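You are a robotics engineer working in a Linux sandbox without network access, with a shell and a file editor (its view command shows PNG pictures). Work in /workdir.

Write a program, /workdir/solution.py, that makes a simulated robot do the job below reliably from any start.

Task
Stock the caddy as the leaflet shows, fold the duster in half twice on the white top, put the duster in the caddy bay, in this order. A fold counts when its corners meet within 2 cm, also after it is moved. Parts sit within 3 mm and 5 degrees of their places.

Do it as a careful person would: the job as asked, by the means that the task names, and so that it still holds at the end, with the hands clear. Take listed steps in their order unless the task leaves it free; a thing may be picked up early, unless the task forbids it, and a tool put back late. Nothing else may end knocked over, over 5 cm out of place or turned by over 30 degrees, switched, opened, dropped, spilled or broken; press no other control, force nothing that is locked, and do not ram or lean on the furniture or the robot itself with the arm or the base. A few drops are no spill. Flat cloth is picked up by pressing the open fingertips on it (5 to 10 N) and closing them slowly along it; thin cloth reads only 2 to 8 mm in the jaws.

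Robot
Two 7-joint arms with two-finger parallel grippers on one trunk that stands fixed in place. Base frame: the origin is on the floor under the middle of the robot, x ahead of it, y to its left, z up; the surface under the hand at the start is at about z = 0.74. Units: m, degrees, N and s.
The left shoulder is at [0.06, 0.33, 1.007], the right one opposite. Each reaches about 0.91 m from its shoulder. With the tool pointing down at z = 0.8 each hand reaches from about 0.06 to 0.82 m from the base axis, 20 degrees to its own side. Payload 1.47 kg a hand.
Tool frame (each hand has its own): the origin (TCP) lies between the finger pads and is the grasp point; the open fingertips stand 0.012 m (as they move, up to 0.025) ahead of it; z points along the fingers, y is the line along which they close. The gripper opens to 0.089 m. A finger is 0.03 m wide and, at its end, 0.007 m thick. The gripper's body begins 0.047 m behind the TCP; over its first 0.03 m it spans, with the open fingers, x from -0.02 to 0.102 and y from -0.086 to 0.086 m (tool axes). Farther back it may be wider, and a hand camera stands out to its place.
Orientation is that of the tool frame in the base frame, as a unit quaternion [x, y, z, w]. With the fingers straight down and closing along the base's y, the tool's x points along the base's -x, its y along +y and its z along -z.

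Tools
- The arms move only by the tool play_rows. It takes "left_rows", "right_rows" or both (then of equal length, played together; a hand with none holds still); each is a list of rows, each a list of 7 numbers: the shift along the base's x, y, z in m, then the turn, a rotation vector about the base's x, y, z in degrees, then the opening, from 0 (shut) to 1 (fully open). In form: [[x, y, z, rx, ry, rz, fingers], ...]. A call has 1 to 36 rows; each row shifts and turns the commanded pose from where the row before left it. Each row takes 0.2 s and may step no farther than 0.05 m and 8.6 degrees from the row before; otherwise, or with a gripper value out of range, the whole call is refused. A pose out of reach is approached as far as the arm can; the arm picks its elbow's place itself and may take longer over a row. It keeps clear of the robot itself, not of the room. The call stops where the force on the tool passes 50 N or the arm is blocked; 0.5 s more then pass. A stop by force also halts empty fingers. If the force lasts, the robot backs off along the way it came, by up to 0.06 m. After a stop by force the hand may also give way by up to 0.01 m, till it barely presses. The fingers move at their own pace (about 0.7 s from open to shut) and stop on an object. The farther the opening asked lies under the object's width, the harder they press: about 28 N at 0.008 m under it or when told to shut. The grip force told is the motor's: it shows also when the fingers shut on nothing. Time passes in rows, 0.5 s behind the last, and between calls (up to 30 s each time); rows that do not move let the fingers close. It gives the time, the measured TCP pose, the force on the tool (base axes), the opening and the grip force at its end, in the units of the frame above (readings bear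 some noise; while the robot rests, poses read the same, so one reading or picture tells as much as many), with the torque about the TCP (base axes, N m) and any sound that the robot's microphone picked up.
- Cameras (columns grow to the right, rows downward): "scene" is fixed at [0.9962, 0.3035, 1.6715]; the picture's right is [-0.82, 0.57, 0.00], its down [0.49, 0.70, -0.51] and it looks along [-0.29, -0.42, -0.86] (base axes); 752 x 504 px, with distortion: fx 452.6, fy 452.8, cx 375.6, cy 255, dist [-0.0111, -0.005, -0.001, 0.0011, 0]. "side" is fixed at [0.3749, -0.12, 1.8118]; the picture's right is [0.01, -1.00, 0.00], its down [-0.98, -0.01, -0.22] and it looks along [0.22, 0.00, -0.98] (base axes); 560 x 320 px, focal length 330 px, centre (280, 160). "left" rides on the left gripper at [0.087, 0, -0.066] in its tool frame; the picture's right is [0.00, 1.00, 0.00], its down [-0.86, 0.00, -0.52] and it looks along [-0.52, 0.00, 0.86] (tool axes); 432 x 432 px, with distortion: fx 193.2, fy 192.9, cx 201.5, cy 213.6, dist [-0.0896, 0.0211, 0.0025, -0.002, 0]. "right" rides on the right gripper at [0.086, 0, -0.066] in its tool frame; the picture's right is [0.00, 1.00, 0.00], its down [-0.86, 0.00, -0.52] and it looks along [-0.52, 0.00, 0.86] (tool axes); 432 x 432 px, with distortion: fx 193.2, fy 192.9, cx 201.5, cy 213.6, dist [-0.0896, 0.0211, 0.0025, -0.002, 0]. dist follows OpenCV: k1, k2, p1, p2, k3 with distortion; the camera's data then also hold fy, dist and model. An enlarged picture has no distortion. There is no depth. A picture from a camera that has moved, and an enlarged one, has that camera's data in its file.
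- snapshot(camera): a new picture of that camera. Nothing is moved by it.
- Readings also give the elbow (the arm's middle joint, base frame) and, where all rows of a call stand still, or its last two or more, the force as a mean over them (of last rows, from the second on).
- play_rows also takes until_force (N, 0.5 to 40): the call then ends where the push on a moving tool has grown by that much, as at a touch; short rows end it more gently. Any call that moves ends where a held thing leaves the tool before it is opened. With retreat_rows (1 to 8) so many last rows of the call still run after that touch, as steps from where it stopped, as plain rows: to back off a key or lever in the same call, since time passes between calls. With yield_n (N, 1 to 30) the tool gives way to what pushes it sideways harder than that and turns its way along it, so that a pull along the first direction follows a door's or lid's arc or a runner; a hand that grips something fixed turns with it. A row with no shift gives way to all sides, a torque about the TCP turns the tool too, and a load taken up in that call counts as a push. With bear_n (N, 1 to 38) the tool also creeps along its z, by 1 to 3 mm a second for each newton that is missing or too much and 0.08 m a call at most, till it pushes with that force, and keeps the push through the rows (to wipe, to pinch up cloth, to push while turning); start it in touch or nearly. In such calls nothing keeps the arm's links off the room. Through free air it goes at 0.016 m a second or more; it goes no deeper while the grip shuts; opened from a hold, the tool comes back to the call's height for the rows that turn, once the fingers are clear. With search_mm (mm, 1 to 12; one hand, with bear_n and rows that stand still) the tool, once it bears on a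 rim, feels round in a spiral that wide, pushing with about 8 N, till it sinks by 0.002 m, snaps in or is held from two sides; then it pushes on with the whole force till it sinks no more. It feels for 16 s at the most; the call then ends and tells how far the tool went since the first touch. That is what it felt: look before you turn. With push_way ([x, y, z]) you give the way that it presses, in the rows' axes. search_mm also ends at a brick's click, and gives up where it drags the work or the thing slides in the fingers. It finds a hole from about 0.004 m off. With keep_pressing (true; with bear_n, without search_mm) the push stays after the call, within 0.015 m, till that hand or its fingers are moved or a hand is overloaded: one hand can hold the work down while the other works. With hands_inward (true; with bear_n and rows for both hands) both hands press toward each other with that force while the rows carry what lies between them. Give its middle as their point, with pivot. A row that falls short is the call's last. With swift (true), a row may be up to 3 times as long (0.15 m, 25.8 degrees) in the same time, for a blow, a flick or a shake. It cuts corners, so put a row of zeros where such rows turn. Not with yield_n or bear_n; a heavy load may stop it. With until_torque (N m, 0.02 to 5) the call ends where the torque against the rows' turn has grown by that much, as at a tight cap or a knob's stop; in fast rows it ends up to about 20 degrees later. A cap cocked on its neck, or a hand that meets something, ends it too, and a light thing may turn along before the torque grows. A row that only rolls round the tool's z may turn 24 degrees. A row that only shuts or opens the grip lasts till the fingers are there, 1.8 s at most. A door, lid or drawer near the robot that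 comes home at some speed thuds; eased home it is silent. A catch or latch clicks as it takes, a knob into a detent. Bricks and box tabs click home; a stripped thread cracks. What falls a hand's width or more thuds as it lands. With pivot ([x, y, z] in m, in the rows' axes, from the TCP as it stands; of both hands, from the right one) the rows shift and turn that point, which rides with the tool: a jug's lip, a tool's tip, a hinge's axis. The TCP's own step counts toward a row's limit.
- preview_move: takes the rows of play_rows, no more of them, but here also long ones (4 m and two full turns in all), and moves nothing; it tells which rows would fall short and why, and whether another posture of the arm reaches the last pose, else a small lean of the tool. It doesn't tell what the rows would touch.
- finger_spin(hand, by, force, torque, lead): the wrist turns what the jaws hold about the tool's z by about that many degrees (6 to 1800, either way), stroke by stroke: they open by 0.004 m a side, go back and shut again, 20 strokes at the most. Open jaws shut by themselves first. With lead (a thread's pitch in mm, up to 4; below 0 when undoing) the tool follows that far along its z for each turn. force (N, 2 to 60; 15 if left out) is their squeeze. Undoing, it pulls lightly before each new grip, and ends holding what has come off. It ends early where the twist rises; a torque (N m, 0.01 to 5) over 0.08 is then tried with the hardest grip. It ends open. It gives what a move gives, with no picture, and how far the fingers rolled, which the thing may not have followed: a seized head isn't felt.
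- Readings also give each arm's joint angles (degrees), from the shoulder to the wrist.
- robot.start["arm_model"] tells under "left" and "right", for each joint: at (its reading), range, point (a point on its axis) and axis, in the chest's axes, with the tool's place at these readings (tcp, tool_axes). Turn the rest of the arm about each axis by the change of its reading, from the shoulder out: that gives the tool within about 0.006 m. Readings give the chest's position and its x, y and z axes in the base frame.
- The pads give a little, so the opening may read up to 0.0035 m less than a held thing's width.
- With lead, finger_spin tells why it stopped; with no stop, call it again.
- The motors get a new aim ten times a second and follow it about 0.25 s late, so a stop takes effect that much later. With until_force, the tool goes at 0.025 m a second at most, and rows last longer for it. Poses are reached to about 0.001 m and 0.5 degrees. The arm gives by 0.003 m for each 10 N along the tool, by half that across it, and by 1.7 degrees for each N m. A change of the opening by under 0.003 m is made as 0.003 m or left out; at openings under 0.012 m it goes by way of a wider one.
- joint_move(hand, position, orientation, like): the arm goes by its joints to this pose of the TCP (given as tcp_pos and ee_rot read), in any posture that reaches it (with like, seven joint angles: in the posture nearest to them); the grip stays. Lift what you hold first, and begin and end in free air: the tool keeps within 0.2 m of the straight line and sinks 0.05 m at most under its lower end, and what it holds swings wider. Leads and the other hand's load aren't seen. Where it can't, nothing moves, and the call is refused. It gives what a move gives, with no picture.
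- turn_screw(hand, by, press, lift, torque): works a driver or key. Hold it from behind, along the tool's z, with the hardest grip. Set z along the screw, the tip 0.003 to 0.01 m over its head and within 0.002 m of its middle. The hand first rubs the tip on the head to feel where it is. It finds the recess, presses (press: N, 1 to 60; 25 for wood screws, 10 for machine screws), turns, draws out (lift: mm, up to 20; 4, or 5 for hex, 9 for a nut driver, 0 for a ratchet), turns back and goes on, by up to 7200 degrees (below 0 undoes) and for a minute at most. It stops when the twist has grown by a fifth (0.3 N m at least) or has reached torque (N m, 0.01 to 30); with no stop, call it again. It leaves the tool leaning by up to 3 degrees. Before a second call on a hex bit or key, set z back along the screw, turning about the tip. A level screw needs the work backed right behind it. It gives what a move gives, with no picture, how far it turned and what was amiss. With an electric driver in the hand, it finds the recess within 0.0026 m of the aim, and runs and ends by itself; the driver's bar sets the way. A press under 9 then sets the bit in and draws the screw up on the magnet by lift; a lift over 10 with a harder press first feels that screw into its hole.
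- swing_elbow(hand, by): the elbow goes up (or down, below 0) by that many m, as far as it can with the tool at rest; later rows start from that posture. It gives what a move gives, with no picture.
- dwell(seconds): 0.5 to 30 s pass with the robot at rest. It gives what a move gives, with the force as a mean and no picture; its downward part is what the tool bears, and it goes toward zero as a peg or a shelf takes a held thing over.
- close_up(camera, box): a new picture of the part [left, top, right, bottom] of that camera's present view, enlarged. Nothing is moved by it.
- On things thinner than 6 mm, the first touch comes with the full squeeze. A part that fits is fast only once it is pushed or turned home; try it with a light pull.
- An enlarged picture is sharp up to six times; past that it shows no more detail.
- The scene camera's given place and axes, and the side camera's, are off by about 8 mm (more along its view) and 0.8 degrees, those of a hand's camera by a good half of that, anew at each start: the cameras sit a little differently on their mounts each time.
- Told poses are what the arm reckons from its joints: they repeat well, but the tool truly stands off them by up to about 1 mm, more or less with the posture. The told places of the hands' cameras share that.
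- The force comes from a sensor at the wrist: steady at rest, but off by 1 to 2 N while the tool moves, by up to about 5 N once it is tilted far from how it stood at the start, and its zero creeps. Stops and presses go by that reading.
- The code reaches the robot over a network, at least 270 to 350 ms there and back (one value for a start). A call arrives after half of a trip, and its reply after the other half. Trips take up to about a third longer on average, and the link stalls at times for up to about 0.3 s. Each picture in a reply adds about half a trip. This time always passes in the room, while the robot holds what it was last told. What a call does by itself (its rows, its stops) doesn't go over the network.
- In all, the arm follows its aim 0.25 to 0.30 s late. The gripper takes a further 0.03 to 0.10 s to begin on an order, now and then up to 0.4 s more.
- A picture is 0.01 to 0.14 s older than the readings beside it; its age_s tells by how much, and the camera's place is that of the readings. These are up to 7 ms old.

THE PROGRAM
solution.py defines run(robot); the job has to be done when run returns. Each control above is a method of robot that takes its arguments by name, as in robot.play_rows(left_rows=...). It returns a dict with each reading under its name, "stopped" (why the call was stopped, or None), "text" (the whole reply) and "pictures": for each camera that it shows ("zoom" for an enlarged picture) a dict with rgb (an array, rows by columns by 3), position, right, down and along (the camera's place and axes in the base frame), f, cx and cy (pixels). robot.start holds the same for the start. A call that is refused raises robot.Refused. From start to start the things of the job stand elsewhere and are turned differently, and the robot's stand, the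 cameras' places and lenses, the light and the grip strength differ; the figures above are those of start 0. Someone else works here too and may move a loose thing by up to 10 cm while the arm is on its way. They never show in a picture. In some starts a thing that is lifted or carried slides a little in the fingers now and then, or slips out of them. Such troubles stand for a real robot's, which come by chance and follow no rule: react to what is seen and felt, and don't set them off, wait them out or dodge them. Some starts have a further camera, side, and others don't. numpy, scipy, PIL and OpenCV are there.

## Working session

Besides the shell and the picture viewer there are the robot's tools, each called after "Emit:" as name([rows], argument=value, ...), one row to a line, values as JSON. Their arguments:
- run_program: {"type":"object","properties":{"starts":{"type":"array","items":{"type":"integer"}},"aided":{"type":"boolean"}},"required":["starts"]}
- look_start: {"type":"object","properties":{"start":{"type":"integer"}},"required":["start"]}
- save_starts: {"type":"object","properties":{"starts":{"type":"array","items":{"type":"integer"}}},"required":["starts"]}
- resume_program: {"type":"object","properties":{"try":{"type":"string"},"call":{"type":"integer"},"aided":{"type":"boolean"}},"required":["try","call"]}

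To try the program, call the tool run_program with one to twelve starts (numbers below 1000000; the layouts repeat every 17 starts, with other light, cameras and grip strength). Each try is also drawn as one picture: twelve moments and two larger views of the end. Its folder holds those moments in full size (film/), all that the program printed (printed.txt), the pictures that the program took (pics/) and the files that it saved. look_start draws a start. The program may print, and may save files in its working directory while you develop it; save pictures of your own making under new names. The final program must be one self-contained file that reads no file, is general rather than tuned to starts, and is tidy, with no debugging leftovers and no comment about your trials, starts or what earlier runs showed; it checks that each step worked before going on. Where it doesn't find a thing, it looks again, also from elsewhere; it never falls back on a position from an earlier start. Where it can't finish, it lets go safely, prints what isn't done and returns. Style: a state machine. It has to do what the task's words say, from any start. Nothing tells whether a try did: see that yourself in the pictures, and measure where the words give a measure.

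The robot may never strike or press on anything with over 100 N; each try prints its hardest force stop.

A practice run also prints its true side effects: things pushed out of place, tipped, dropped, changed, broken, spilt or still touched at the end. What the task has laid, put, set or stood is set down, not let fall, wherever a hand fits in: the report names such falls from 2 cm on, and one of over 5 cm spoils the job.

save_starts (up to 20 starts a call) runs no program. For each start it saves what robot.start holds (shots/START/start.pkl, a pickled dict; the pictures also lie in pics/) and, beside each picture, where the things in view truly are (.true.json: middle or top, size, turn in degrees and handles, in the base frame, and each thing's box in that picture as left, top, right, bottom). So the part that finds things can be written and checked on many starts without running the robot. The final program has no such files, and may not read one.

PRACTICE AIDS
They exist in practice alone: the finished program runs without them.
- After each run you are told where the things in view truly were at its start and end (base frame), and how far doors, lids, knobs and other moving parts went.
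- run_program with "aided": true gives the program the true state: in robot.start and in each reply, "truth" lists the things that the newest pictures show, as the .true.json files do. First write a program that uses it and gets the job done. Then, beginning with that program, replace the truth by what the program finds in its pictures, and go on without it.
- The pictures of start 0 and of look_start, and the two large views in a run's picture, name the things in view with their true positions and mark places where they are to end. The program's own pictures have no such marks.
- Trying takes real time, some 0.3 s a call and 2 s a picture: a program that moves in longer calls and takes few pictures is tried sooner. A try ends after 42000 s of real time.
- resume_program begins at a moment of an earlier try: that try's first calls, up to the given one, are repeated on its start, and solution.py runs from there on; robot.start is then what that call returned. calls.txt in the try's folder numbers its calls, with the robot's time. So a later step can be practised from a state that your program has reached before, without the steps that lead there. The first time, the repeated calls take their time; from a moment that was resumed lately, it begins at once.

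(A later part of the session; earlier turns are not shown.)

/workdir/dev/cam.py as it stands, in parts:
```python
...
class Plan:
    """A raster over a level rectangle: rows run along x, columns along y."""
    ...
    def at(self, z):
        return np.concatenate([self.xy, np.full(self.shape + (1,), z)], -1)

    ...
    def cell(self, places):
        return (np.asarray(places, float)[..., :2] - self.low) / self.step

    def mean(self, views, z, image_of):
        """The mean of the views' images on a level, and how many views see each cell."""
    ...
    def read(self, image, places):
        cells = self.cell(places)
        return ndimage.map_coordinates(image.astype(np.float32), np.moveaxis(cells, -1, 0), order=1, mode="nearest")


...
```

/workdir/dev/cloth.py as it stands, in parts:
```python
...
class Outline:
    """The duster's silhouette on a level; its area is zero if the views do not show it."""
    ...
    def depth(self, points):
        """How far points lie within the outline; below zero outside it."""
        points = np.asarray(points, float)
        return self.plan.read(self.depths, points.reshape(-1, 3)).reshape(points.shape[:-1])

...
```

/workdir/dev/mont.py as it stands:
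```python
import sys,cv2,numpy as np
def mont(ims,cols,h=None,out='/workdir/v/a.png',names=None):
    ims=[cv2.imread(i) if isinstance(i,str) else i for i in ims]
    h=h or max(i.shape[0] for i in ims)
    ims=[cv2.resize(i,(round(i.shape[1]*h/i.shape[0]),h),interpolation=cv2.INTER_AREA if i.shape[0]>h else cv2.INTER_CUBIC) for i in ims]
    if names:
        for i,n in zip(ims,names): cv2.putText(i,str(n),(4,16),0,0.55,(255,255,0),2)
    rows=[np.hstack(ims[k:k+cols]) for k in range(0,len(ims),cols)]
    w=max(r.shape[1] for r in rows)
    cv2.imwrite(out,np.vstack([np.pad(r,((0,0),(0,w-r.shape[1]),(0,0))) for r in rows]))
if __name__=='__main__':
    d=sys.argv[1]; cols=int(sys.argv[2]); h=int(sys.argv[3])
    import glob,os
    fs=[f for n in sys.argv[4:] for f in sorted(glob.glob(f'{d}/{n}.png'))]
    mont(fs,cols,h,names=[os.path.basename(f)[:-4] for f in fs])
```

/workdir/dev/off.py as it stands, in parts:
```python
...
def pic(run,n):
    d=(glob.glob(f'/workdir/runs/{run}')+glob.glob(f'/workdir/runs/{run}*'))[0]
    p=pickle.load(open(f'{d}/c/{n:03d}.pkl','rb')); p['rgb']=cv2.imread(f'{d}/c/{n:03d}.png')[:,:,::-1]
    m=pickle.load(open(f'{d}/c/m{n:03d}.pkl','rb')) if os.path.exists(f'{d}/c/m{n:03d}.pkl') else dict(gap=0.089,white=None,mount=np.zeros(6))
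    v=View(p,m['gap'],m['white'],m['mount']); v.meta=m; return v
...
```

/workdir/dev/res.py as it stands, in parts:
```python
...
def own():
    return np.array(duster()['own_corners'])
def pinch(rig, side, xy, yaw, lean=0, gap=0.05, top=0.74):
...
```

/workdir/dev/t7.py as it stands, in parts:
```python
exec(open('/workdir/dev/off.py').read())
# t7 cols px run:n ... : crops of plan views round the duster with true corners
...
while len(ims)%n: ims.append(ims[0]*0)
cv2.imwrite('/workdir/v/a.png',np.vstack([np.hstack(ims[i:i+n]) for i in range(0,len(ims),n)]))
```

```bash
cd /workdir/dev; for d in ../runs/04[1-3]_start*; do awk -v d=${d##*/} '/STATE/{st=$3} st=="STOW" && /outline/{o=$0} st=="STOW" && /gaps/{print d, $0, o}' $d/log.txt; done | sed 's/  # //g; s/outline.*TRUE//' | cut -c1-200; awk '/STATE FOLD_TWICE/,/STATE TURN/' ../runs/041_start8/log.txt | cut -c1-230; awk '/STATE TURN/,0' ../runs/042_start7/log.txt | cut -c1-230
```

```text
042_start7 gaps [0.0049, 0.0152]  [2, 6, 8, 10, 10, 11]
043_start12 gaps [0.0035, 0.004]  [7, 51, 51, 56, 101, 102]
043_start13 gaps [0.0052]  [5, 8, 29, 31, 34, 35]
043_start13 gaps [0.0081]  [5, 8, 29, 31, 34, 35]
043_start13 gaps [0.0029]  [5, 8, 29, 31, 34, 35]
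043_start13 gaps [0.0052, 0.0044]  [9, 9, 16, 26, 31, 34]
043_start14 gaps [0.0027]  [2, 2, 26, 28, 28, 30]
043_start14 gaps [0.0044]  [2, 2, 26, 28, 28, 30]
043_start14 gaps [0.0032, 0.0044]  [12, 24, 31, 44, 56, 70]
043_start15 gaps [0.0037]  [8, 24, 30, 62, 79, 81]
043_start15 gaps [0.0048]  [8, 24, 30, 62, 79, 81]
043_start23 gaps [0.0048, 0.0048]  [10, 31, 34, 36, 37, 38]
043_start23 gaps [0.0041]  [15, 16, 26, 54, 69, 73]
043_start23 gaps [0.0036]  [15, 16, 26, 54, 69, 73]
043_start25 gaps [0.0036]  [8, 14, 27, 27, 28, 29]
043_start25 gaps [0.0029]  [8, 14, 27, 27, 28, 29]
043_start25 gaps [0.0123]  [8, 14, 27, 27, 28, 29]
043_start25 gaps [0.004, 0.0036]  [21, 24, 27, 28, 30, 38]
043_start26 gaps [0.0, 0.0]  [10, 15, 15, 16, 23, 25]
043_start26 gaps [0.0, 0.0]  [10, 15, 15, 16, 23, 25]
043_start28 gaps [0.0052, 0.0048]  [15, 24, 27, 31, 39, 43]
043_start4 gaps [0.004, 0.0135]  [2, 11, 13, 20, 28, 30]
043_start6 gaps [0.0036, 0.0155]  [9, 40, 42, 42, 49, 62]
  # STATE FOLD_TWICE 680.0
311 play_ t683.6/1511 |r[0.5053 0.0207 0.9798] F[ 1.1  0.6 -0.8] g88.8/0 J[5, 6, 40, 117, -38, 42, 70]  
312 pic right 
  # outline 0.49 True [0.6198 0.021 ] TRUE [2, 5, 331, 332, 335, 336]
  # box [0.6197 0.0206] -0.2803 [0.1668 0.3307] [0.172 0.336] 0.0054
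313 play_ t686.5/1514 |r[0.6855 0.0206 0.843 ] F[-0.1  0.1 -0.9] g49.6/0 J[16, 62, 32, 48, -31, 73, 41]  
314 play_ t690.1/1517 |l[0.5246 0.1605 0.8857] F[0.6 0.2 0.8] g50.4/0 J[-5, 11, 27, 118, -7, 52, 125]  
315 play_ t693.8/1519 |l[0.525  0.1106 0.8575] F[0.5 0.4 0.8] g50.4/0 J[105, 33, -74, 134, 49, 21, 176]  
316 play_ t695.2/1521 |l[0.5551 0.021  0.846 ] F[1.2 0.3 1. ] g50.4/0 J[102, 58, -75, 115, 66, 40, 176]  
317 pic left 
  # pinch left [0.5513 0.021 ] 179.7197 -25 0.9917
318 pic right 
  # pinch right [0.6831 0.0203] -0.2803 4 1.0
319 play_ t698.8/1526 |l[0.5538 0.0216 0.7741] F[0.6 0.1 0.6] g50.4/0 J[97, 61, -65, 114, 74, 33, 172] |r[0.6856 0.021  0.7714] F[-0.1  0.  -0.3] g49.6/0 J[16, 66, 29, 52, -32, 64, 42]  
320 play_ t700.3/1530 |l[0.5543 0.0214 0.7683] F[-0.4  0.4  6.6] g50.8/1 J[96, 61, -64, 114, 76, 32, 170] |r[0.687  0.0221 0.766 ] F[-2.  -1.5  6.4] g50.0/1 J[16, 67, 29, 52, -32, 64, 42]  
321 play_ t703.3/1548 |l[0.5556 0.0209 0.7703] F[ 0.9 -0.5  9. ] g4.4/18 J[97, 62, -64, 114, 75, 32, 171] |r[0.6879 0.022  0.768 ] F[ 0.1 -0.4  8.2] g6.3/18 J[16, 67, 29, 51, -32, 64, 42]  
322 play_ t704.8/1559 |l[0.5536 0.0224 0.7724] F[0.7 0.  0.7] g4.0/18 J[97, 61, -64, 114, 74, 32, 172] |r[0.6858 0.0211 0.7685] F[-0.2  0.5  0.6] g6.3/18 J[16, 67, 29, 52, -32, 64, 42]  
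323 play_ t708.3/1589 |l[0.5346 0.0212 0.9461] F[0.7 0.1 0.5] g4.0/18 J[111, 65, -96, 114, 66, 60, 176] |r[0.6652 0.0218 0.9463] F[ 0.3  0.2 -0.9] g6.3/18 J[18, 54, 31, 45, -27, 83, 40]  
  # lifted TRUE [4, 17, 17, 19, 20, 31] [[0.684, 0.002, 0.775], [0.681, 0.033, 0.773], [0.682, 0.018, 0.765], [0.68, 0.015, 0.765]]
325 play_ t715.2/1639 |l[0.7857 0.052  0.9328] F[ 0.7 -0.3  0.8] g4.0/18 J[61, 58, -60, 84, 111, 36, 33] |r[ 0.7847 -0.0791  0.9352] F[ 2.   1.6 -0.8] g5.3/28 J[36, 40, -22, 86, -44, 14, 156]  
  # hanging TRUE [2, 19, 20, 28, 29, 41] [[0.785, -0.096, 0.77], [0.825, -0.098, 0.779], [0.803, -0.093, 0.763], [0.802, -0.094, 0.762]]
327 play_ t721.1/1678 |l[0.5305 0.0523 0.7728] F[ 0.8 -0.4  1.2] g4.0/18 J[90, 43, -55, 131, 162, 34, -21] |r[ 0.5292 -0.0788  0.7746] F[ 1.9  1.5 -0.7] g5.3/27 J[98, 56, -59, 141, 3, -20, 154]  
328 play_ t722.9/1688 |l[0.5307 0.0524 0.7729] F[0.8 0.2 1.9] g23.5/0 J[90, 43, -55, 131, 162, 34, -21] |r[ 0.5289 -0.0788  0.7744] F[ 1.8  1.1 -0.6] g23.9/0 J[99, 56, -59, 141, 3, -20, 154]  
329 play_ t725.6/1693 |l[0.4882 0.0766 0.8878] F[0.7 0.2 1.1] g23.9/0 J[121, 15, -87, 140, 157, 16, -34] |r[ 0.483  -0.0743  0.8925] F[ 1.6  0.8 -0.6] g23.9/0 J[129, 42, -85, 150, 6, -4, 142]  
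330 joint t729.9/1697 |l[0.46   0.3299 1.0804] F[0.7 0.3 0.4] g23.9/0 J[7, -38, -6, 143, -6, 45, 5]  
331 joint t734.1/1700 |r[ 0.4606 -0.3303  1.0807] F[ 1.5  0.6 -0.5] g23.9/0 J[7, -38, -6, 143, -6, 45, 4]  
  # STATE TURN_ROUND 734.1
  # STATE TURN_ROUND 593.1
287 play_ t595.6/1214 |r[ 0.505  -0.0188  0.9791] F[ 0.1 -0.6 -0.2] g88.9/0 J[4, 0, 36, 123, -32, 38, 62]  
288 pic right 
  # outline 0.25 True [ 0.62   -0.0163] TRUE [2, 8, 8, 10, 10, 10]
  # box [ 0.6199 -0.0164] -0.7914 [0.1696 0.1673] [0.1753 0.1723] 0.0046
289 play_ t599.6/1217 |r[ 0.619  -0.0165  0.8357] F[ 0.  -0.4 -0.3] g80.2/0 J[3, 48, 39, 78, -31, 64, -45]  
290 pic right 
291 play_ t601.9/1220 |r[ 0.62   -0.0168  0.7652] F[-0.3 -0.3 -0.6] g80.2/0 J[4, 54, 35, 80, -34, 57, -43]  
292 play_ t603.4/1223 |r[ 0.6202 -0.0171  0.7601] F[-0.7 -0.8  1.9] g80.2/1 J[4, 54, 35, 80, -34, 56, -43]  
293 play_ t611.5/1271 |r[ 0.6213 -0.0165  0.759 ] F[-0.3 -1.5  5.5] g80.9/2 J[28, 48, 1, 82, -1, 50, 110]  
294 play_ t612.8/1280 |r[ 0.6215 -0.0171  0.7592] F[-0.3 -0.9  4.1] g80.6/1 J[30, 48, -1, 81, 1, 50, 119]  
295 play_ t614.5/1286 |r[ 0.6202 -0.0171  0.8461] F[-0.1 -0.6  0. ] g88.5/0 J[30, 41, -2, 79, 1, 60, 119]  
  # STATE STOW 614.5
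296 play_ t615.6/1286 |r[ 0.6198 -0.0174  0.8493] F[-0.2 -0.7 -0.4] g88.5/0 J[30, 40, -2, 79, 1, 61, 119]  
297 play_ t619.1/1289 |r[ 0.5042 -0.0157  0.9787] F[-0.2 -0.5 -0.3] g88.5/0 J[37, 0, 4, 123, -33, 37, 63]  
298 pic right 
  # outline 0.25 True [ 0.6245 -0.0163] TRUE [1, 7, 9, 9, 10, 10]
  # box [ 0.6244 -0.0164] 1.7082 [0.1714 0.166 ] [0.1739 0.169 ] 0.0046
299 play_ t621.8/1292 |r[ 0.625  -0.0167  0.8355] F[-0.2 -0.8 -0.8] g80.2/0 J[25, 43, 6, 78, -4, 60, 30]  
300 pic right 
301 play_ t624.0/1294 |r[ 0.6239 -0.0163  0.7658] F[-0.4 -0.2 -0.1] g80.2/0 J[25, 48, 6, 80, -5, 52, 30]  
302 play_ t625.5/1298 |r[ 0.6242 -0.0169  0.7597] F[ 0.  -0.8  1.5] g80.6/0 J[25, 49, 6, 80, -5, 51, 30]  
303 play_ t627.9/1308 |r[ 0.55   -0.0199  0.759 ] F[ 1.8 -0.2  4.9] g80.9/2 J[27, 37, 6, 102, -5, 41, 36]  
304 play_ t629.6/1314 |r[ 0.5473 -0.0197  0.8456] F[-0.5 -0.8 -0.1] g88.9/0 J[27, 28, 6, 100, -4, 52, 35]  
  # STATE STOW 629.6
305 play_ t630.7/1315 |r[ 0.5471 -0.0203  0.8504] F[-0.3 -0.5 -0.2] g88.9/0 J[27, 28, 6, 100, -4, 52, 35]  
306 play_ t632.4/1316 |r[ 0.5047 -0.0174  0.9783] F[-0.5 -0.8 -0.8] g88.9/0 J[37, 0, 3, 123, -32, 37, 63]  
307 pic right 
  # outline 0.25 True [ 0.5525 -0.0187] TRUE [2, 6, 8, 10, 10, 11]
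  # box [ 0.5525 -0.0187] -0.597 [0.1671 0.1662] [0.1713 0.1699] 0.0042
308 joint t636.1/1319 |r[ 0.4596 -0.3297  1.0806] F[-0.6 -0.6 -0.3] g88.9/0 J[6, -38, -5, 143, -6, 45, 5]  
309 play_ t637.8/1320 |l[0.4603 0.3295 1.0793] F[ 0.   1.  -0.2] g69.9/0 J[6, -39, -5, 144, -6, 45, 5] |r[ 0.4598 -0.329   1.081 ] F[ 0.  -0.6 -0.3] g69.9/0 J[6, -38, -5, 143, -6, 45, 5]  
310 play_ t642.1/1323 |l[0.4596 0.1189 0.9015] F[-0.3  0.7 -0.2] g69.9/0 J[91, 18, -60, 167, 0, -57, 119] |r[ 0.4572 -0.1546  0.9004] F[ 0.1 -0.3 -0.2] g69.9/0 J[57, 8, -20, 169, 23, -57, 98]  
311 play_ t644.0/1325 |l[0.4518 0.0544 0.8183] F[-0.2  0.5  0. ] g69.9/0 J[88, 49, -39, 155, 19, -67, 135] |r[ 0.4506 -0.0879  0.8189] F[ 0.3 -0.2 -0.2] g69.9/0 J[62, 39, -11, 155, 34, -72, 110]  
312 play_ t646.3/1326 |l[0.4693 0.0543 0.7521] F[-0.3  0.9 -0.2] g69.9/0 J[82, 65, -34, 145, 22, -72, 140] |r[ 0.4696 -0.0889  0.7527] F[ 0.3 -0.4 -0.2] g69.9/0 J[59, 55, -12, 145, 31, -76, 115]  
313 play_ t659.8/1399 |l[0.4713 0.0537 0.756 ] F[1.3 1.2 6.2] g4.9/28 J[82, 65, -34, 145, 22, -72, 140] |r[ 0.4693 -0.089   0.7528] F[0.1 0.  0.1] g15.2/28 J[59, 55, -12, 145, 31, -76, 115]  
  # gaps [0.0049, 0.0152]
314 play_ t664.9/1439 |l[0.5958 0.0535 0.9445] F[-0.1  0.6 -0.6] g4.6/28 J[77, 30, -55, 138, -9, -43, 130] |r[ 0.5964 -0.0879  0.9485] F[ 0.  -0.3 -0.3] g15.2/28 J[56, 20, -24, 140, 22, -42, 94]  
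315 play_ t670.6/1485 |l[ 0.6827 -0.2881  0.9488] F[ 0.3 -0.1 -0.5] g4.6/28 J[60, 68, -32, 56, -1, -7, 137] |r[ 0.6795 -0.4313  0.9483] F[-0.2  0.9  0. ] g15.2/28 J[5, 27, -30, 126, -41, -47, 125]  
  # over bay TRUE [3, 7, 7, 8, 10, 11] [[0.686, -0.283, 0.947], [0.692, -0.286, 0.943], [0.689, -0.277, 0.947], [0.684, -0.281, 0.949]]
317 play_ t676.6/1538 |l[ 0.5835 -0.2877  0.7833] F[0.3 0.2 0.7] g4.6/28 J[44, 63, 7, 70, -10, 6, 136] |r[ 0.5836 -0.4319  0.7875] F[1.1 1.1 1.9] g4.6/28 J[-48, 27, 29, 134, -39, -3, 103]  
318 play_ t678.7/1557 |l[ 0.5835 -0.2877  0.783 ] F[-0.1  0.7 -0.1] g22.0/0 J[44, 63, 7, 70, -10, 6, 136] |r[ 0.5828 -0.4314  0.7865] F[-0.1 -0.2 -0.2] g21.7/0 J[-47, 26, 27, 134, -39, -3, 104]  
319 play_ t681.5/1570 |l[ 0.5591 -0.2562  0.9084] F[-0.4  0.6 -0.4] g22.0/0 J[42, 42, 9, 87, -8, 10, 136] |r[ 0.5538 -0.4344  0.9194] F[-0.4  0.1 -0.6] g21.7/0 J[-112, 21, 96, 139, -28, 19, 94]  
320 joint t685.4/1573 |l[0.4603 0.3309 1.0802] F[ 0.   0.5 -0.1] g22.0/0 J[3, -38, -2, 143, -2, 45, 2]  
321 joint t689.1/1576 |r[ 0.4587 -0.3305  1.081 ] F[-0.3 -0.2 -0.4] g21.7/0 J[6, -38, -5, 143, -6, 45, 4]  
  # STATE CHECK_BAY 689.1
322 play_ t690.6/1578 |r[ 0.5051 -0.3744  0.9791] F[-0.3 -0.1 -0.1] g88.5/0 J[8, -22, -14, 149, -4, 24, -4]  
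323 pic right 
  # outline 0.24 True [ 0.6369 -0.3686] TRUE [2, 5, 6, 10, 10, 11]
  # box [ 0.6357 -0.3703] -5.0156 [0.1601 0.1696] [0.1691 0.1743] 0.0088
  # SUCCESS
324 joint t693.0/1580 |r[ 0.4591 -0.3303  1.0809] F[-0.4 -0.1 -0.3] g88.5/0 J[6, -38, -5, 143, -5, 45, 4]  
```

```bash
cd /workdir/dev; cat off.py cam.py; cat > t9.py <<'E'
exec(open('/workdir/dev/off.py').read())
# t9 cols px run:n ... : contrast-stretched brightness of plan views with true corners
ims=[]; n=int(sys.argv[1]); px=int(sys.argv[2])
for a in sys.argv[3:]:
  for k in a.split(':')[1].split(','):
    run=a.split(':')[0]; vs=[pic(run,int(x)) for x in k.split('+')]; o=Outline(vs,0.745)
    d=[x for x in vs[0].meta.get('truth') or [] if x['name']=='duster']; c=np.array(d[0]['own_corners']) if d else np.zeros((0,3))
    lo,hi=o.rim.min(0),o.rim.max(0); m=(lo+hi)/2; h=max((hi-lo).max()/2+0.012,0.1)
    pl=Plan(m-h,m+h,2*h/px); L=np.log(pl.mean(vs,0.745,lambda w:w.light)[0]+0.02)
    ins=o.depth(pl.at(0.))>0.001
    g=np.clip(128+(L-np.median(L[ins]))*500,0,255)*ins
    im=np.repeat(g[::-1,::-1,None],3,2).astype(np.uint8)[:px,:px].copy()
    P=lambda p: (int(pl.shape[1]-1-pl.cell(p)[1]),int(pl.shape[0]-1-pl.cell(p)[0]))
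    for q in c: cv2.circle(im,P(q),2,(255,0,0) if q[2]>0.7415 else (0,0,255),-1)
    cv2.putText(im,'%s:%s'%(run.split('start')[-1],k),(3,12),0,0.45,(0,200,0),1); ims.append(im)
while len(ims)%n: ims.append(ims[0]*0)
cv2.imwrite('/workdir/v/a.png',np.vstack([np.hstack(ims[i:i+n]) for i in range(0,len(ims),n)]))
E
python3 t9.py 5 300 042_start7:288,298,307 041_start0:325 041_start5:358 041_start8:333 041_start9:317 043_start13:285,294,425,578,588 043_start4:450,460 043_start26:607,616 043_start25:275,285 043_start23:294,303
```

```text
import sys,pickle,glob,os,json
for _f in ['base','cam','caddy','parts','cloth']:
    if os.path.exists(f'/workdir/dev/{_f}.py'): exec(open(f'/workdir/dev/{_f}.py').read())
sys.path.insert(0,'/workdir/dev')
from mont import mont
np.set_printoptions(precision=4, suppress=True, linewidth=200)
def load(f,side='right',white=None,mount=np.zeros(6)):
    d=pickle.load(open(f,'rb')); v=View(d['pic'],d['state'][side+'_finger_gap'],white,mount); v.state=d['state']; return v
def grid(im,x0,y0,res,step,sx=1,sy=1):
    im=im.copy()
    for k in range(-200,200):
        u=int(round((k*step-x0)*sx/res)); v=int(round((k*step-y0)*sy/res))
        if 0<=u<im.shape[1]:
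            im[:,u]=im[:,u]*0.6+np.array([0,255,255])*0.4; cv2.putText(im,'%g'%round(k*step*1000),(u+2,10),0,0.35,(255,0,0),1)
        if 0<=v<im.shape[0]:
            im[v]=im[v]*0.6+np.array([0,255,255])*0.4; cv2.putText(im,'%g'%round(k*step*1000),(2,v-2),0,0.35,(255,0,0),1)
    return im
def gray(a,lo,hi): return cv2.cvtColor(np.clip((a-lo)/(hi-lo)*255,0,255).astype(np.uint8),cv2.COLOR_GRAY2BGR)
def pic(run,n):
    d=(glob.glob(f'/workdir/runs/{run}')+glob.glob(f'/workdir/runs/{run}*'))[0]
    p=pickle.load(open(f'{d}/c/{n:03d}.pkl','rb')); p['rgb']=cv2.imread(f'{d}/c/{n:03d}.png')[:,:,::-1]
    m=pickle.load(open(f'{d}/c/m{n:03d}.pkl','rb')) if os.path.exists(f'{d}/c/m{n:03d}.pkl') else dict(gap=0.089,white=None,mount=np.zeros(6))
    v=View(p,m['gap'],m['white'],m['mount']); v.meta=m; return v
def note(*a): pass


# ---------------------------------------------------------------- pictures

CAMERA_AT = np.array([0.0864, 0.0, -0.0662])
CAMERA_AXES = np.array([[0.0, -0.8558, -0.5173], [1.0, 0.0, 0.0], [0.0, -0.5173, 0.8558]])


def camera_pose(picture):
    u, _, vt = np.linalg.svd(np.column_stack([picture["right"], picture["down"], picture["along"]]))
    return np.array(picture["position"], float), u @ vt


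def tool_pose(picture):
    """The pose of the tool whose camera took this picture."""
    centre, axes = camera_pose(picture)
    return centre - axes @ CAMERA_AXES.T @ CAMERA_AT, axes @ CAMERA_AXES.T


class View:
    """A hand camera's picture, with the geometry and the colour measures that go with it."""

    def __init__(self, picture, gap, white=None, mount=np.zeros(6)):
        self.rgb = np.ascontiguousarray(picture["rgb"])
        self.told = camera_pose(picture)
        self.K = np.array([[picture["f"], 0, picture["cx"]], [0, picture.get("fy", picture["f"]), picture["cy"]],
                           [0, 0, 1.0]])
        self.dist = np.array(picture.get("dist", np.zeros(5)), float)
        self.gap = gap
        self.hidden = np.zeros(self.rgb.shape[:2], np.uint8)
        self.remount(mount)
        smooth = cv2.GaussianBlur(self.rgb.astype(np.float32), (0, 0), 0.8) + 2.0
        self.white = white_of(smooth) if white is None else white
        r, g, b = np.moveaxis(smooth / self.white.astype(np.float32), -1, 0)
        self.light = (r + g + b) / 3
        self.warm = (r - b) / (r + b)
        self.red = (r - g) / (r + g)
        self.yellow = (g - b) / (g + b) - self.red

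    def remount(self, mount):
        """Corrects the told camera by a shift (m) and a turn (degrees) in its own axes."""
        self.centre = self.told[0] + self.told[1] @ mount[:3]
        self.axes = self.told[1] @ turn(mount[3:])

    def project(self, points):
        q = (np.asarray(points, float) - self.centre) @ self.axes
        depth = np.maximum(q[..., 2], 1e-4)
        x, y = q[..., 0] / depth, q[..., 1] / depth
        k1, k2, p1, p2, k3 = self.dist
        r2 = np.minimum(x * x + y * y, 4.0)
        s = 1 + r2 * (k1 + r2 * (k2 + r2 * k3))
        u = x * s + 2 * p1 * x * y + p2 * (r2 + 2 * x * x)
        v = y * s + p1 * (r2 + 2 * y * y) + 2 * p2 * x * y
        return np.stack([self.K[0, 0] * u + self.K[0, 2], self.K[1, 1] * v + self.K[1, 2]], -1)

    def own_rays(self, pixels):
        px = np.asarray(pixels, float)
        stop = (cv2.TERM_CRITERIA_COUNT, 20, 0)
        xy = cv2.undistortPointsIter(px.reshape(-1, 1, 2), self.K, self.dist, None, None, stop).reshape(px.shape)
        return np.concatenate([xy, np.ones(px.shape[:-1] + (1,))], -1)

    def on_level(self, own_rays, z):
        d = own_rays @ self.axes.T
        return self.centre + d * ((z - self.centre[2]) / d[..., 2])[..., None]

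    def hide(self, hulls):
        """From now on, what lies behind these convex things counts as not seen."""
        self.hidden[:] = 0
        for points in hulls:
            cv2.fillConvexPoly(self.hidden, cv2.convexHull(self.project(points).round().astype(np.int32)), 1)

    def clear(self, points, margin=0.002):
        """Which points lie in the picture and are not hidden, as by the camera's own gripper."""
        px = self.project(points)
        rows, columns = self.rgb.shape[:2]
        ok = (px[..., 0] > 1) & (px[..., 0] < columns - 2) & (px[..., 1] > 1) & (px[..., 1] < rows - 2)
        cells = np.where(ok[..., None], px, 0).round().astype(int)
        ok &= self.hidden[cells[..., 1], cells[..., 0]] == 0
        eye = CAMERA_AT + CAMERA_AXES @ ((self.centre - self.told[0]) @ self.told[1])
        way = ((np.asarray(points) - self.centre) @ self.told[1] @ CAMERA_AXES.T).astype(np.float32)
        way[np.abs(way) < 1e-9] = 1e-9
        half, tip = self.gap / 2, tip_length(self.gap)
        boxes = [((-0.04, -0.058, -0.16), (0.034, 0.058, -0.041))]
        for s in (1, -1):
            boxes += [((-0.015, s * half, tip - 0.045), (0.015, s * (half + 0.007), tip)),
                      ((-0.016, s * half, tip - 0.06), (0.016, s * (half + 0.018), tip - 0.013)),
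                      ((-0.017, s * half, tip - 0.1), (0.017, s * (half + 0.05), tip - 0.04))]
        for a, b in boxes:
            near = (np.minimum(a, b) - margin - eye).astype(np.float32) / way
            far = (np.maximum(a, b) + margin - eye).astype(np.float32) / way
            enter, leave = np.minimum(near, far).max(-1), np.maximum(near, far).min(-1)
            ok &= ~((enter < leave) & (enter < 1) & (leave > 0))
        return ok

    def sample(self, image, points):
        px = self.project(points).astype(np.float32)
        return cv2.remap(image, px[..., 0], px[..., 1], cv2.INTER_LINEAR, borderMode=cv2.BORDER_REPLICATE)

    def edges(self, image, points, normals, reach, width=0.0006):
        """Along each normal, the offset at which the image rises most steeply, and by how much."""
        offsets = np.linspace(-reach, reach, 41)
        lines = points[:, None] + normals[:, None] * offsets[:, None]
        rise = self.sample(image, lines + normals[:, None] * width) - self.sample(image, lines - normals[:, None] * width)
        best = np.clip(rise.argmax(1), 1, 39)
        a, b, c = (rise[np.arange(len(best)), best + k] for k in (-1, 0, 1))
        found = offsets[best] + np.clip(0.5 * (a - c) / np.minimum(a - 2 * b + c, -1e-9), -1, 1) * reach / 20
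        seen = (b >= a) & (b >= c) & self.clear(points + normals * (found[:, None] + 2 * width))
        return found, np.where(seen, b, 0.0)


def white_of(rgb):
    """The colour of the white top, which fills much of a picture taken from above."""
    px = rgb[:rgb.shape[0] // 2].reshape(-1, 3)
    px = px[(px.max(1) - px.min(1)) < 0.33 * px.max(1)]
    low, high = np.percentile(px.sum(1), [45, 85])
    return np.median(px[(px.sum(1) >= low) & (px.sum(1) <= high)], axis=0)


class Plan:
    """A raster over a level rectangle: rows run along x, columns along y."""

    def __init__(self, low, high, step):
        self.low, self.step = np.array(low[:2], float), step
        self.xy = np.stack(np.meshgrid(np.arange(low[0], high[0], step), np.arange(low[1], high[1], step),
                                       indexing="ij"), -1)
        self.shape = self.xy.shape[:2]

    def at(self, z):
        return np.concatenate([self.xy, np.full(self.shape + (1,), z)], -1)

    def place(self, cells):
        return self.low + np.asarray(cells, float) * self.step

    def cell(self, places):
        return (np.asarray(places, float)[..., :2] - self.low) / self.step

    def mean(self, views, z, image_of):
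        """The mean of the views' images on a level, and how many views see each cell."""
        level, (total, seen) = self.at(z), np.zeros((2,) + self.shape, np.float32)
        for view in views:
            ok = view.clear(level)
            total += ok * view.sample(image_of(view).astype(np.float32), level)
            seen += ok
        return total / np.maximum(seen, 1), seen

    def read(self, image, places):
        cells = self.cell(places)
        return ndimage.map_coordinates(image.astype(np.float32), np.moveaxis(cells, -1, 0), order=1, mode="nearest")


def spokes(count):
    angles = (np.arange(count) + 0.5) * 2 * math.pi / count
    return np.column_stack([np.cos(angles), np.sin(angles), np.zeros(count)])
```

View /workdir/v/a.png

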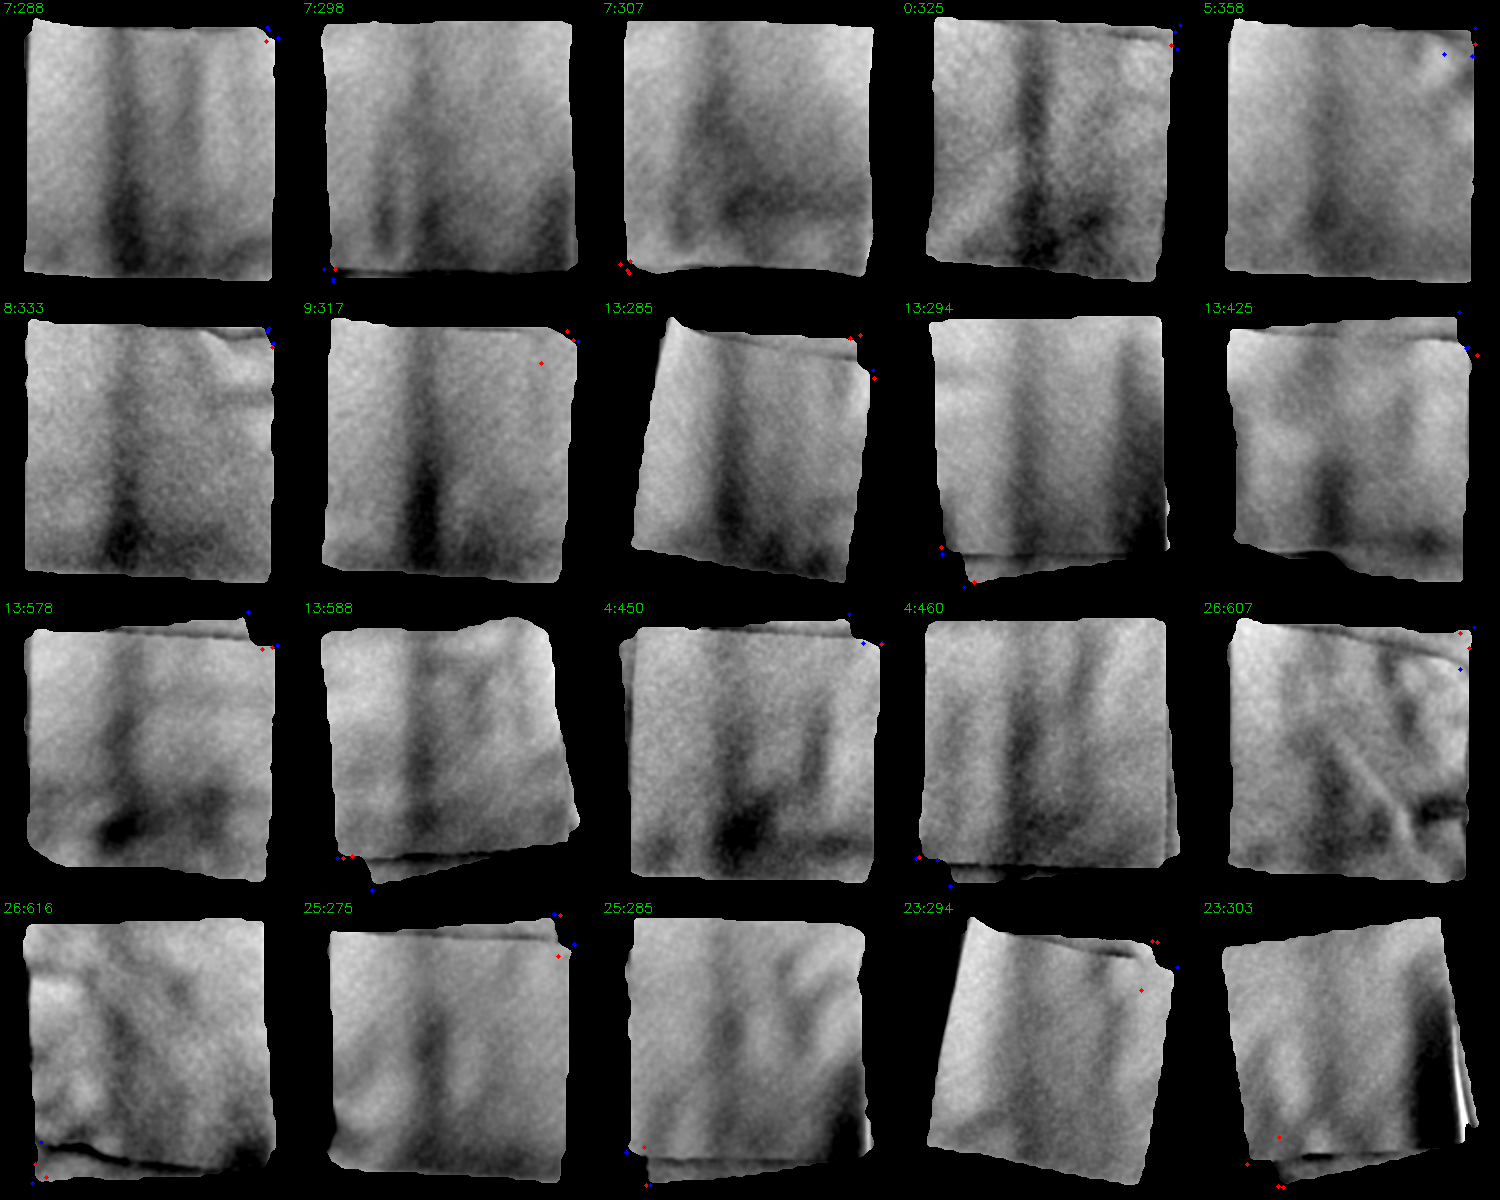

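```bash
cd /workdir/dev; TIPS=1 python3 t7.py 8 195 043_start4:330,350,370,390,410,571,591,611 043_start6:713,733,753,773 043_start26:487,507,527,547 043_start16:520,540,560,653,673,693,713,376 043_start16:396 043_start21:485,505,536,556,678,698,734 043_start25:571,591,611,655,675,695,715,755 043_start28:414,434,733,753 043_start12:242,262,282,302
```

```text
(no output)
```

View /workdir/v/a.png

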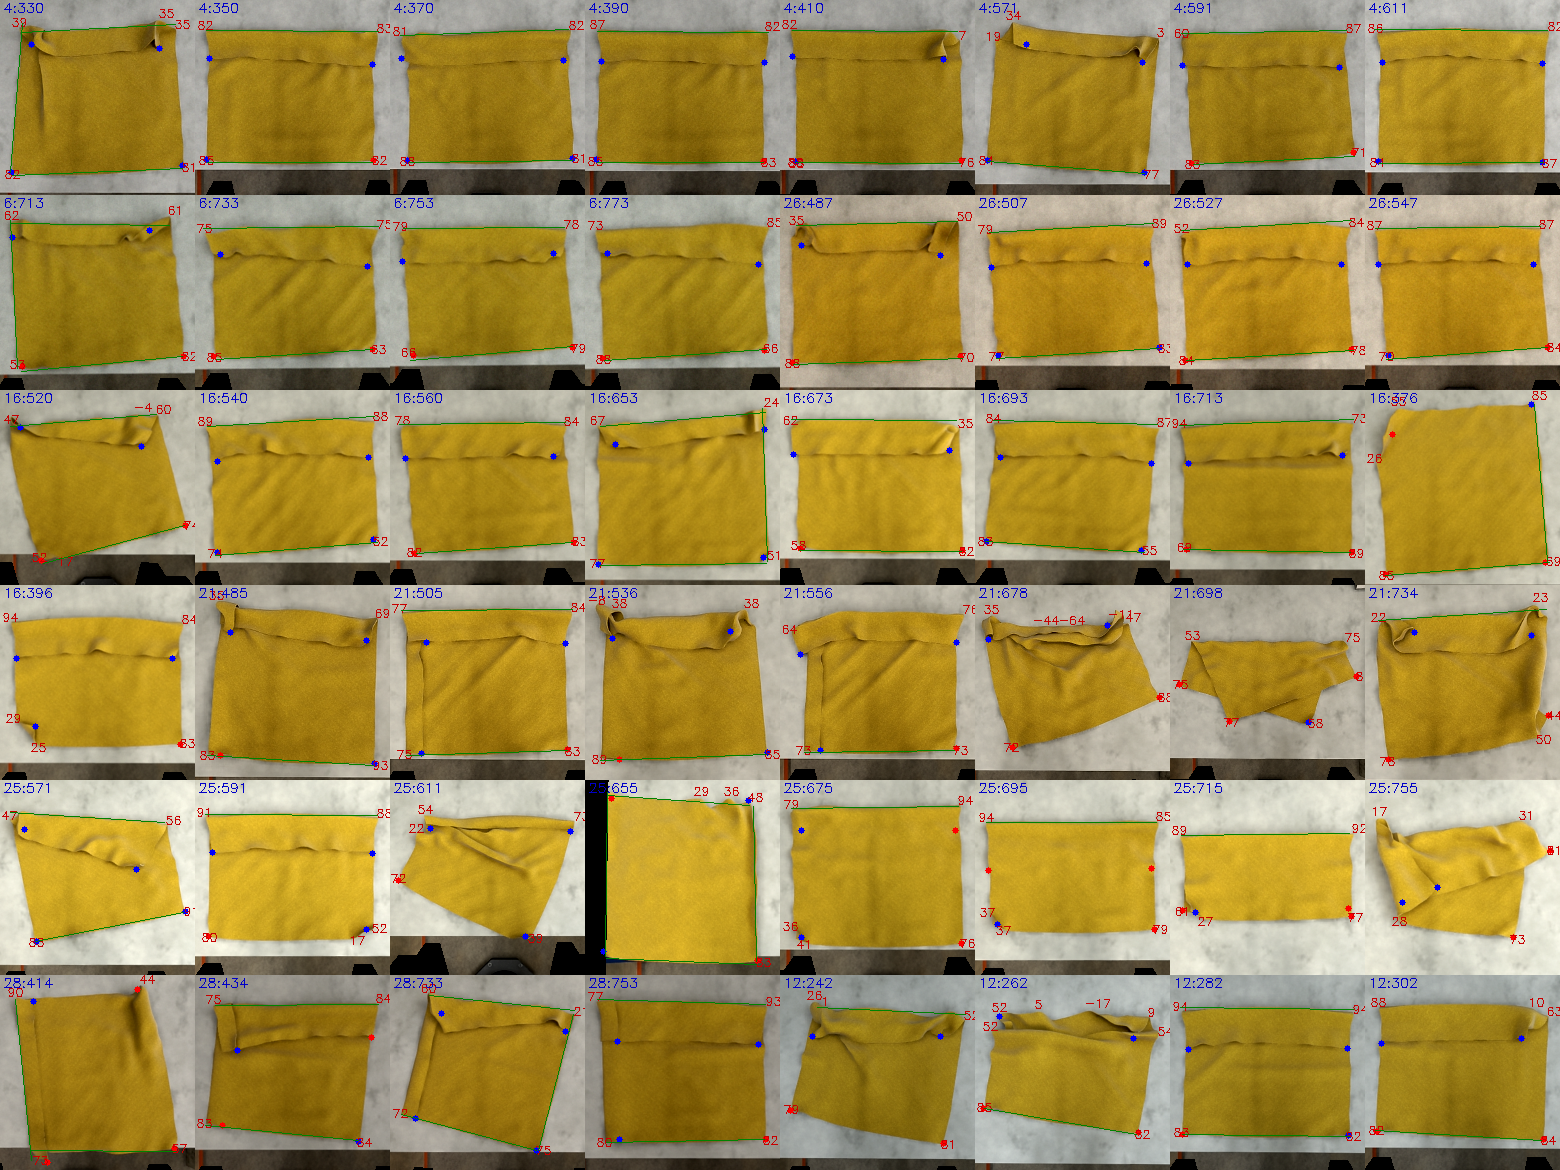

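```bash
cd /workdir/dev; for d in ../runs/043_start*; do awk -v d=${d##*start} '/pic right/{p=$1} /BY EDGE/{if(l)print l " -> E"; l=""; e=1; next} /BY PAIR|BY DRAW/{if(l)print l " -> D"; l=""; e=0} /STATE/{st=$3; if(st=="FOLD_TWICE"&&l){print l " -> F1"; l="";e=0}} st=="FOLD_ONCE" && e && /outline/{l=d":"p" "$3; t=$0; sub(/.*TRUE/,"",t); l=l t} st=="FOLD_ONCE" && l && /# edge/{ if($3>-40&&$3<40){s=$0; sub(/  # edge/,"",s); l=l s}} st=="FOLD_ONCE" && l && /crisp/{s=$0; sub(/  # /," ",s); l=l s}' $d/log.txt; done | sed 's/0\.//g; s/, /,/g' | cut -c1-200
```

```text
12:262 64 [197,201,287,328,349,381] -9.5012 324 [[-163,163],[-163,164],[-161,144],[-17,117]] crisp [-0037 -0055] -> E
12:282 74 [170,173,318,332,363,372] -4167 3339 [[-166,166],[-166,164],[-165,161],[-164,163]] crisp [-006  -0062] crisp [-0086 -0094] -> E
12:302 75 [175,206,279,334,344,375] -3.4854 332 [[-166,166],[-165,167],[-162,169],[-163,167]] crisp [-0047 -0046] -> F1
12:558 76 [177,197,322,335,358,396] -4.4072 3349 [[-167,166],[-166,162],[-167,158],[-178,157]] crisp [-0047 -006 ] -> F1
12:760 78 [171,222,305,307,337,387] -> D
13:240 77 [172,200,324,335,370,386] 4.3632 3337 [[-167,165],[-167,163],[-163,164],[-164,167]] crisp [-0058 -0035] -> F1
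13:385 77 [196,201,328,332,377,393] -3175 3277 [[-166,164],[-167,162],[-171,159],[-173,157]] crisp [-0057 -0046] -> F1
13:538 78 [185,211,309,334,369,384] -3.6939 3293 [[-164,166],[-163,167],[-16,168],[-158,166]] crisp [-0032 -0042] -> F1
13:866 76 [172,201,315,330,354,390] 3.2523 3289 [[-166,164],[-166,164],[-162,161],[-165,166]] crisp [-0042 -0061] crisp [-0035 -0134] -> E
14:358 78 [202,208,323,337,384,392] 4351 3356 [[-167,167],[-165,162],[-165,16],[-169,162]] crisp [-0038 -0042] -> F1
14:485 77 [184,200,324,329,361,395] 1181 3331 [[-166,167],[-164,166],[-16,167],[-16,175]] crisp [-0063 -009 ] crisp [-0113 -0104] -> E
14:505 76 [171,212,322,335,355,403] -3.9478 3308 [[-164,166],[-165,163],[-163,162],[-166,161]] crisp [-0023 -0052] -> F1
14:811 75 [180,188,319,333,369,379] 1.3925 3335 [[-167,166],[-166,166],[-165,165],[-168,166]] crisp [-0036 -003 ] -> F1
15:275 77 [173,194,321,331,366,381] 4.0043 3261 [[-166,163],[-169,161],[-168,16],[-169,159]] crisp [-0043 -0062] crisp [-0029 -0085] -> E
15:295 74 [172,174,323,334,368,375] -8612 3315 [[-165,166],[-162,168],[-163,167],[-16,171]] crisp [-0048 -0039] -> F1
15:551 76 [188,189,308,336,367,379] 562 3271 [[-164,165],[-165,162],[-17,162],[-168,162]] crisp [-0037 -003 ] -> F1
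15:694 76 [194,205,297,332,345,397] 3.3303 3332 [[-167,165],[-167,165],[-165,165],[-164,172]] crisp [-0047 -0042] -> F1
16:396 74 [143,175,296,310,316,375] -> D
16:540 76 [166,186,307,318,355,363] 4.6849 3297 [[-166,165],[-169,162],[-168,157],[-17,157]] crisp [-0084 -008 ] crisp [-0002 -013 ] -> E
16:560 76 [183,199,309,332,353,392] 3.8429 3273 [[-163,166],[-161,167],[-162,167],[-156,176]] crisp [-0047 -0043] -> F1
16:673 76 [190,204,313,325,358,391] -6127 3275 [[-164,166],[-161,167],[-16,165],[-154,18]] crisp [-0055 -0112] crisp [-0098 -0135] -> E
16:693 77 [178,182,314,325,352,381] -3.9462 3324 [[-167,167],[-168,163],[-168,161],[-171,16]] crisp [-0083 -005 ] crisp [-0073 -008 ] -> E
16:713 75 [171,194,306,328,362,369] -9278 3335 [[-166,167],[-165,167],[-166,171],[-161,168]] crisp [-0031 -0091] crisp [-0071 -0085] -> E
21:276 79 [172,224,326,336,362,406] 4.838 3352 [[-167,167],[-167,167],[-164,165],[-165,164]] crisp [-0056 -0051] -> F1
21:505 7 [196,207,257,271,329,335] 2.0683 298 [[-148,149],[-148,146],[-15,144],[-151,141]] -> D
21:556 72 [191,207,265,306,340,355] 7793 2923 [[-147,146],[-148,143],[-151,138],[-152,159]] -> D
21:698 53 [149,161,192,324,325,427] -> D
23:249 78 [184,216,328,333,380,391] -1.8542 3291 [[-165,167],[-164,167],[-16,168],[-161,167]] crisp [-0058 -0047] -> F1
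23:436 51 [100,185,211,243,263,338] -> D
23:527 76 [191,202,317,333,365,393] -2.7653 3288 [[-164,166],[-164,169],[-167,163],[-167,163]] crisp [-0028 -0043] -> F1
23:740 67 [151,201,212,284,317,339] -> D
23:822 76 [150,205,308,327,353,372] crisp [-0074 -0112] -> E
23:846 84 [286,304,308,323,425,436] 5141 3383 [[-168,166],[-17,158],[-173,153],[-175,15]] crisp [-0033 -0062] crisp [ 0024 -0002] -> E
25:230 77 [197,200,326,336,377,395] -5561 3315 [[-166,166],[-165,165],[-164,163],[-163,172]] crisp [-0044 -0045] -> F1
25:376 77 [201,212,311,336,378,389] -1.1361 3295 [[-162,167],[-161,168],[-155,174],[-155,172]] crisp [-0046 -0044] -> F1
25:591 73 [156,170,320,323,349,371] crisp [-0055 -0069] -> E
25:611 7 [143,264,321,323,331,414] -> D
25:675 79 [212,222,304,316,370,387] crisp [-0046  0004] -> E
25:695 65 [115,123,319,331,333,358] crisp [-0013 -0012] -> E
25:715 5 [16,38,308,313,333,338] crisp [-0019 -0012] -> D
26:271 67 [116,124,313,332,341,347] -1.5429 3271 [[-165,165],[-167,165],[-167,163],[-167,165]] crisp [-0051 -0089] crisp [-0043 -0009] -> E
26:291 76 [179,187,306,337,361,378] 3.2539 3352 [[-167,167],[-168,164],[-166,165],[-166,164]] crisp [-0051 -0034] -> F1
26:507 75 [174,180,316,329,356,379] 3.7675 3308 [[-165,165],[-164,166],[-161,167],[-162,167]] crisp [-0036 -0089] crisp [-0041 -0083] -> E
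26:527 77 [174,195,311,336,369,375] 3.3712 3384 [[-167,169],[-164,166],[-166,166],[-165,163]] crisp [-0065 -0043] crisp [-0085 -0168] -> E
26:547 77 [174,190,321,331,356,390] 4.2049 3325 [[-167,167],[-166,166],[-162,167],[-163,168]] crisp [-0018 -0072] crisp [-0039 -0073] -> E
26:567 76 [174,200,300,336,364,372] 3.3847 336 [[-167,168],[-164,166],[-166,164],[-165,163]] crisp [-0054 -0048] -> F1
26:722 76 [174,209,311,327,370,373] 3.7636 3209 [[-165,159],[-174,156],[-175,155],[-174,153]] crisp [-0062 -0082] -> E
26:742 84 [296,304,324,331,442,446] -2449 3359 [[-167,167],[-159,169],[-156,172],[-156,175]] crisp [-0046 -0038] -> F1
26:781 6 [75,266,312,323,330,391] -> D
28:324 77 [172,214,313,337,364,389] 3.8501 3337 [[-167,166],[-166,162],[-165,163],[-165,165]] crisp [-0048 -004 ] -> F1
28:434 65 [149,202,258,263,291,332] -5.6067 2962 [[-149,147],[-15,145],[-148,144],[-153,147]] -> D
28:578 76 [167,198,322,331,360,387] 4.6336 333 [[-166,166],[-167,166],[-165,162],[-164,167]] crisp [-0056 -0061] crisp [-0087 -0054] -> E
28:598 78 [192,213,278,336,355,378] -7953 3335 [[-166,167],[-167,166],[-166,167],[-167,166]] crisp [-0032 -0032] -> F1
28:753 67 [175,180,260,269,310,327] 1.1241 2927 [[-146,147],[-146,15],[-147,151],[-146,152]] -> D
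4:350 76 [190,201,326,333,382,384] 0884 3295 [[-164,165],[-164,165],[-162,163],[-167,161]] crisp [-006  -0064] crisp [-001  -0053] -> E
4:370 76 [199,206,329,335,376,402] 6032 3309 [[-166,166],[-162,165],[-158,164],[-159,173]] crisp [-0062 -005 ] crisp [-004  -0021] -> E
4:390 77 [196,199,328,335,382,390] 1406 3335 [[-166,167],[-165,165],[-165,165],[-171,159]] crisp [-0046 -0065] crisp [-0016 -0039] -> E
4:410 78 [206,210,302,334,360,398] -345 3303 [[-166,165],[-166,166],[-163,166],[-164,167]] crisp [-0055 -0028] -> F1
4:591 76 [177,201,320,332,360,392] 3.0787 3296 [[-163,166],[-161,168],[-158,167],[-153,175]] crisp [-0082 -0043] crisp [-0092 -0063] -> E
4:611 78 [197,198,320,328,377,382] 3392 3275 [[-163,165],[-165,165],[-165,162],[-166,162]] crisp [-003 -005] -> F1
4:707 52 [156,160,238,266,312,331] -> D
6:423 76 [175,208,322,333,369,389] 3.7711 3325 [[-165,167],[-167,164],[-168,159],[-168,159]] crisp [-0051 -0056] -> F1
6:733 76 [171,210,303,325,366,368] 3.805 3249 [[-167,161],[-17,158],[-173,151],[-172,15]] crisp [-0045 -0075] crisp [-0123 -0067] -> E
6:753 76 [193,197,309,326,354,391] 4.726 3341 [[-167,167],[-166,165],[-166,163],[-165,168]] crisp [-0035 -0135] crisp [-0048 -0065] -> E
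6:773 77 [174,215,308,328,371,374] 3.7637 3317 [[-167,165],[-168,162],[-171,157],[-171,157]] crisp [-0067 -0048] crisp [-003  -0094] -> E
```

```bash
cd /workdir/dev; python3 t7.py 6 260 043_start15:551,570,694,713 043_start25:376,395 043_start26:567,586,291,310 043_start13:538,557 041_start1:247,266 041_start5:317,336 041_start9:276,295; python3 fe.py 043 ONClift | grep -E "^(26|28)"
```

```text
26 ONClift [673,189,31] [715,155,48] [654,-143,32] [687,-138,184]
26 ONClift [695,196,49] [700,194,37] [703,-124,20] [705,-127,19]
26 ONClift [586,180,1] [654,190,88] [630,-139,2] [675,-137,74]
28 ONClift [684,185,33] [724,151,54] [672,-134,195] [685,-147,30]
28 ONClift [667,191,31] [692,181,38] [677,-136,35] [678,-145,33]
```

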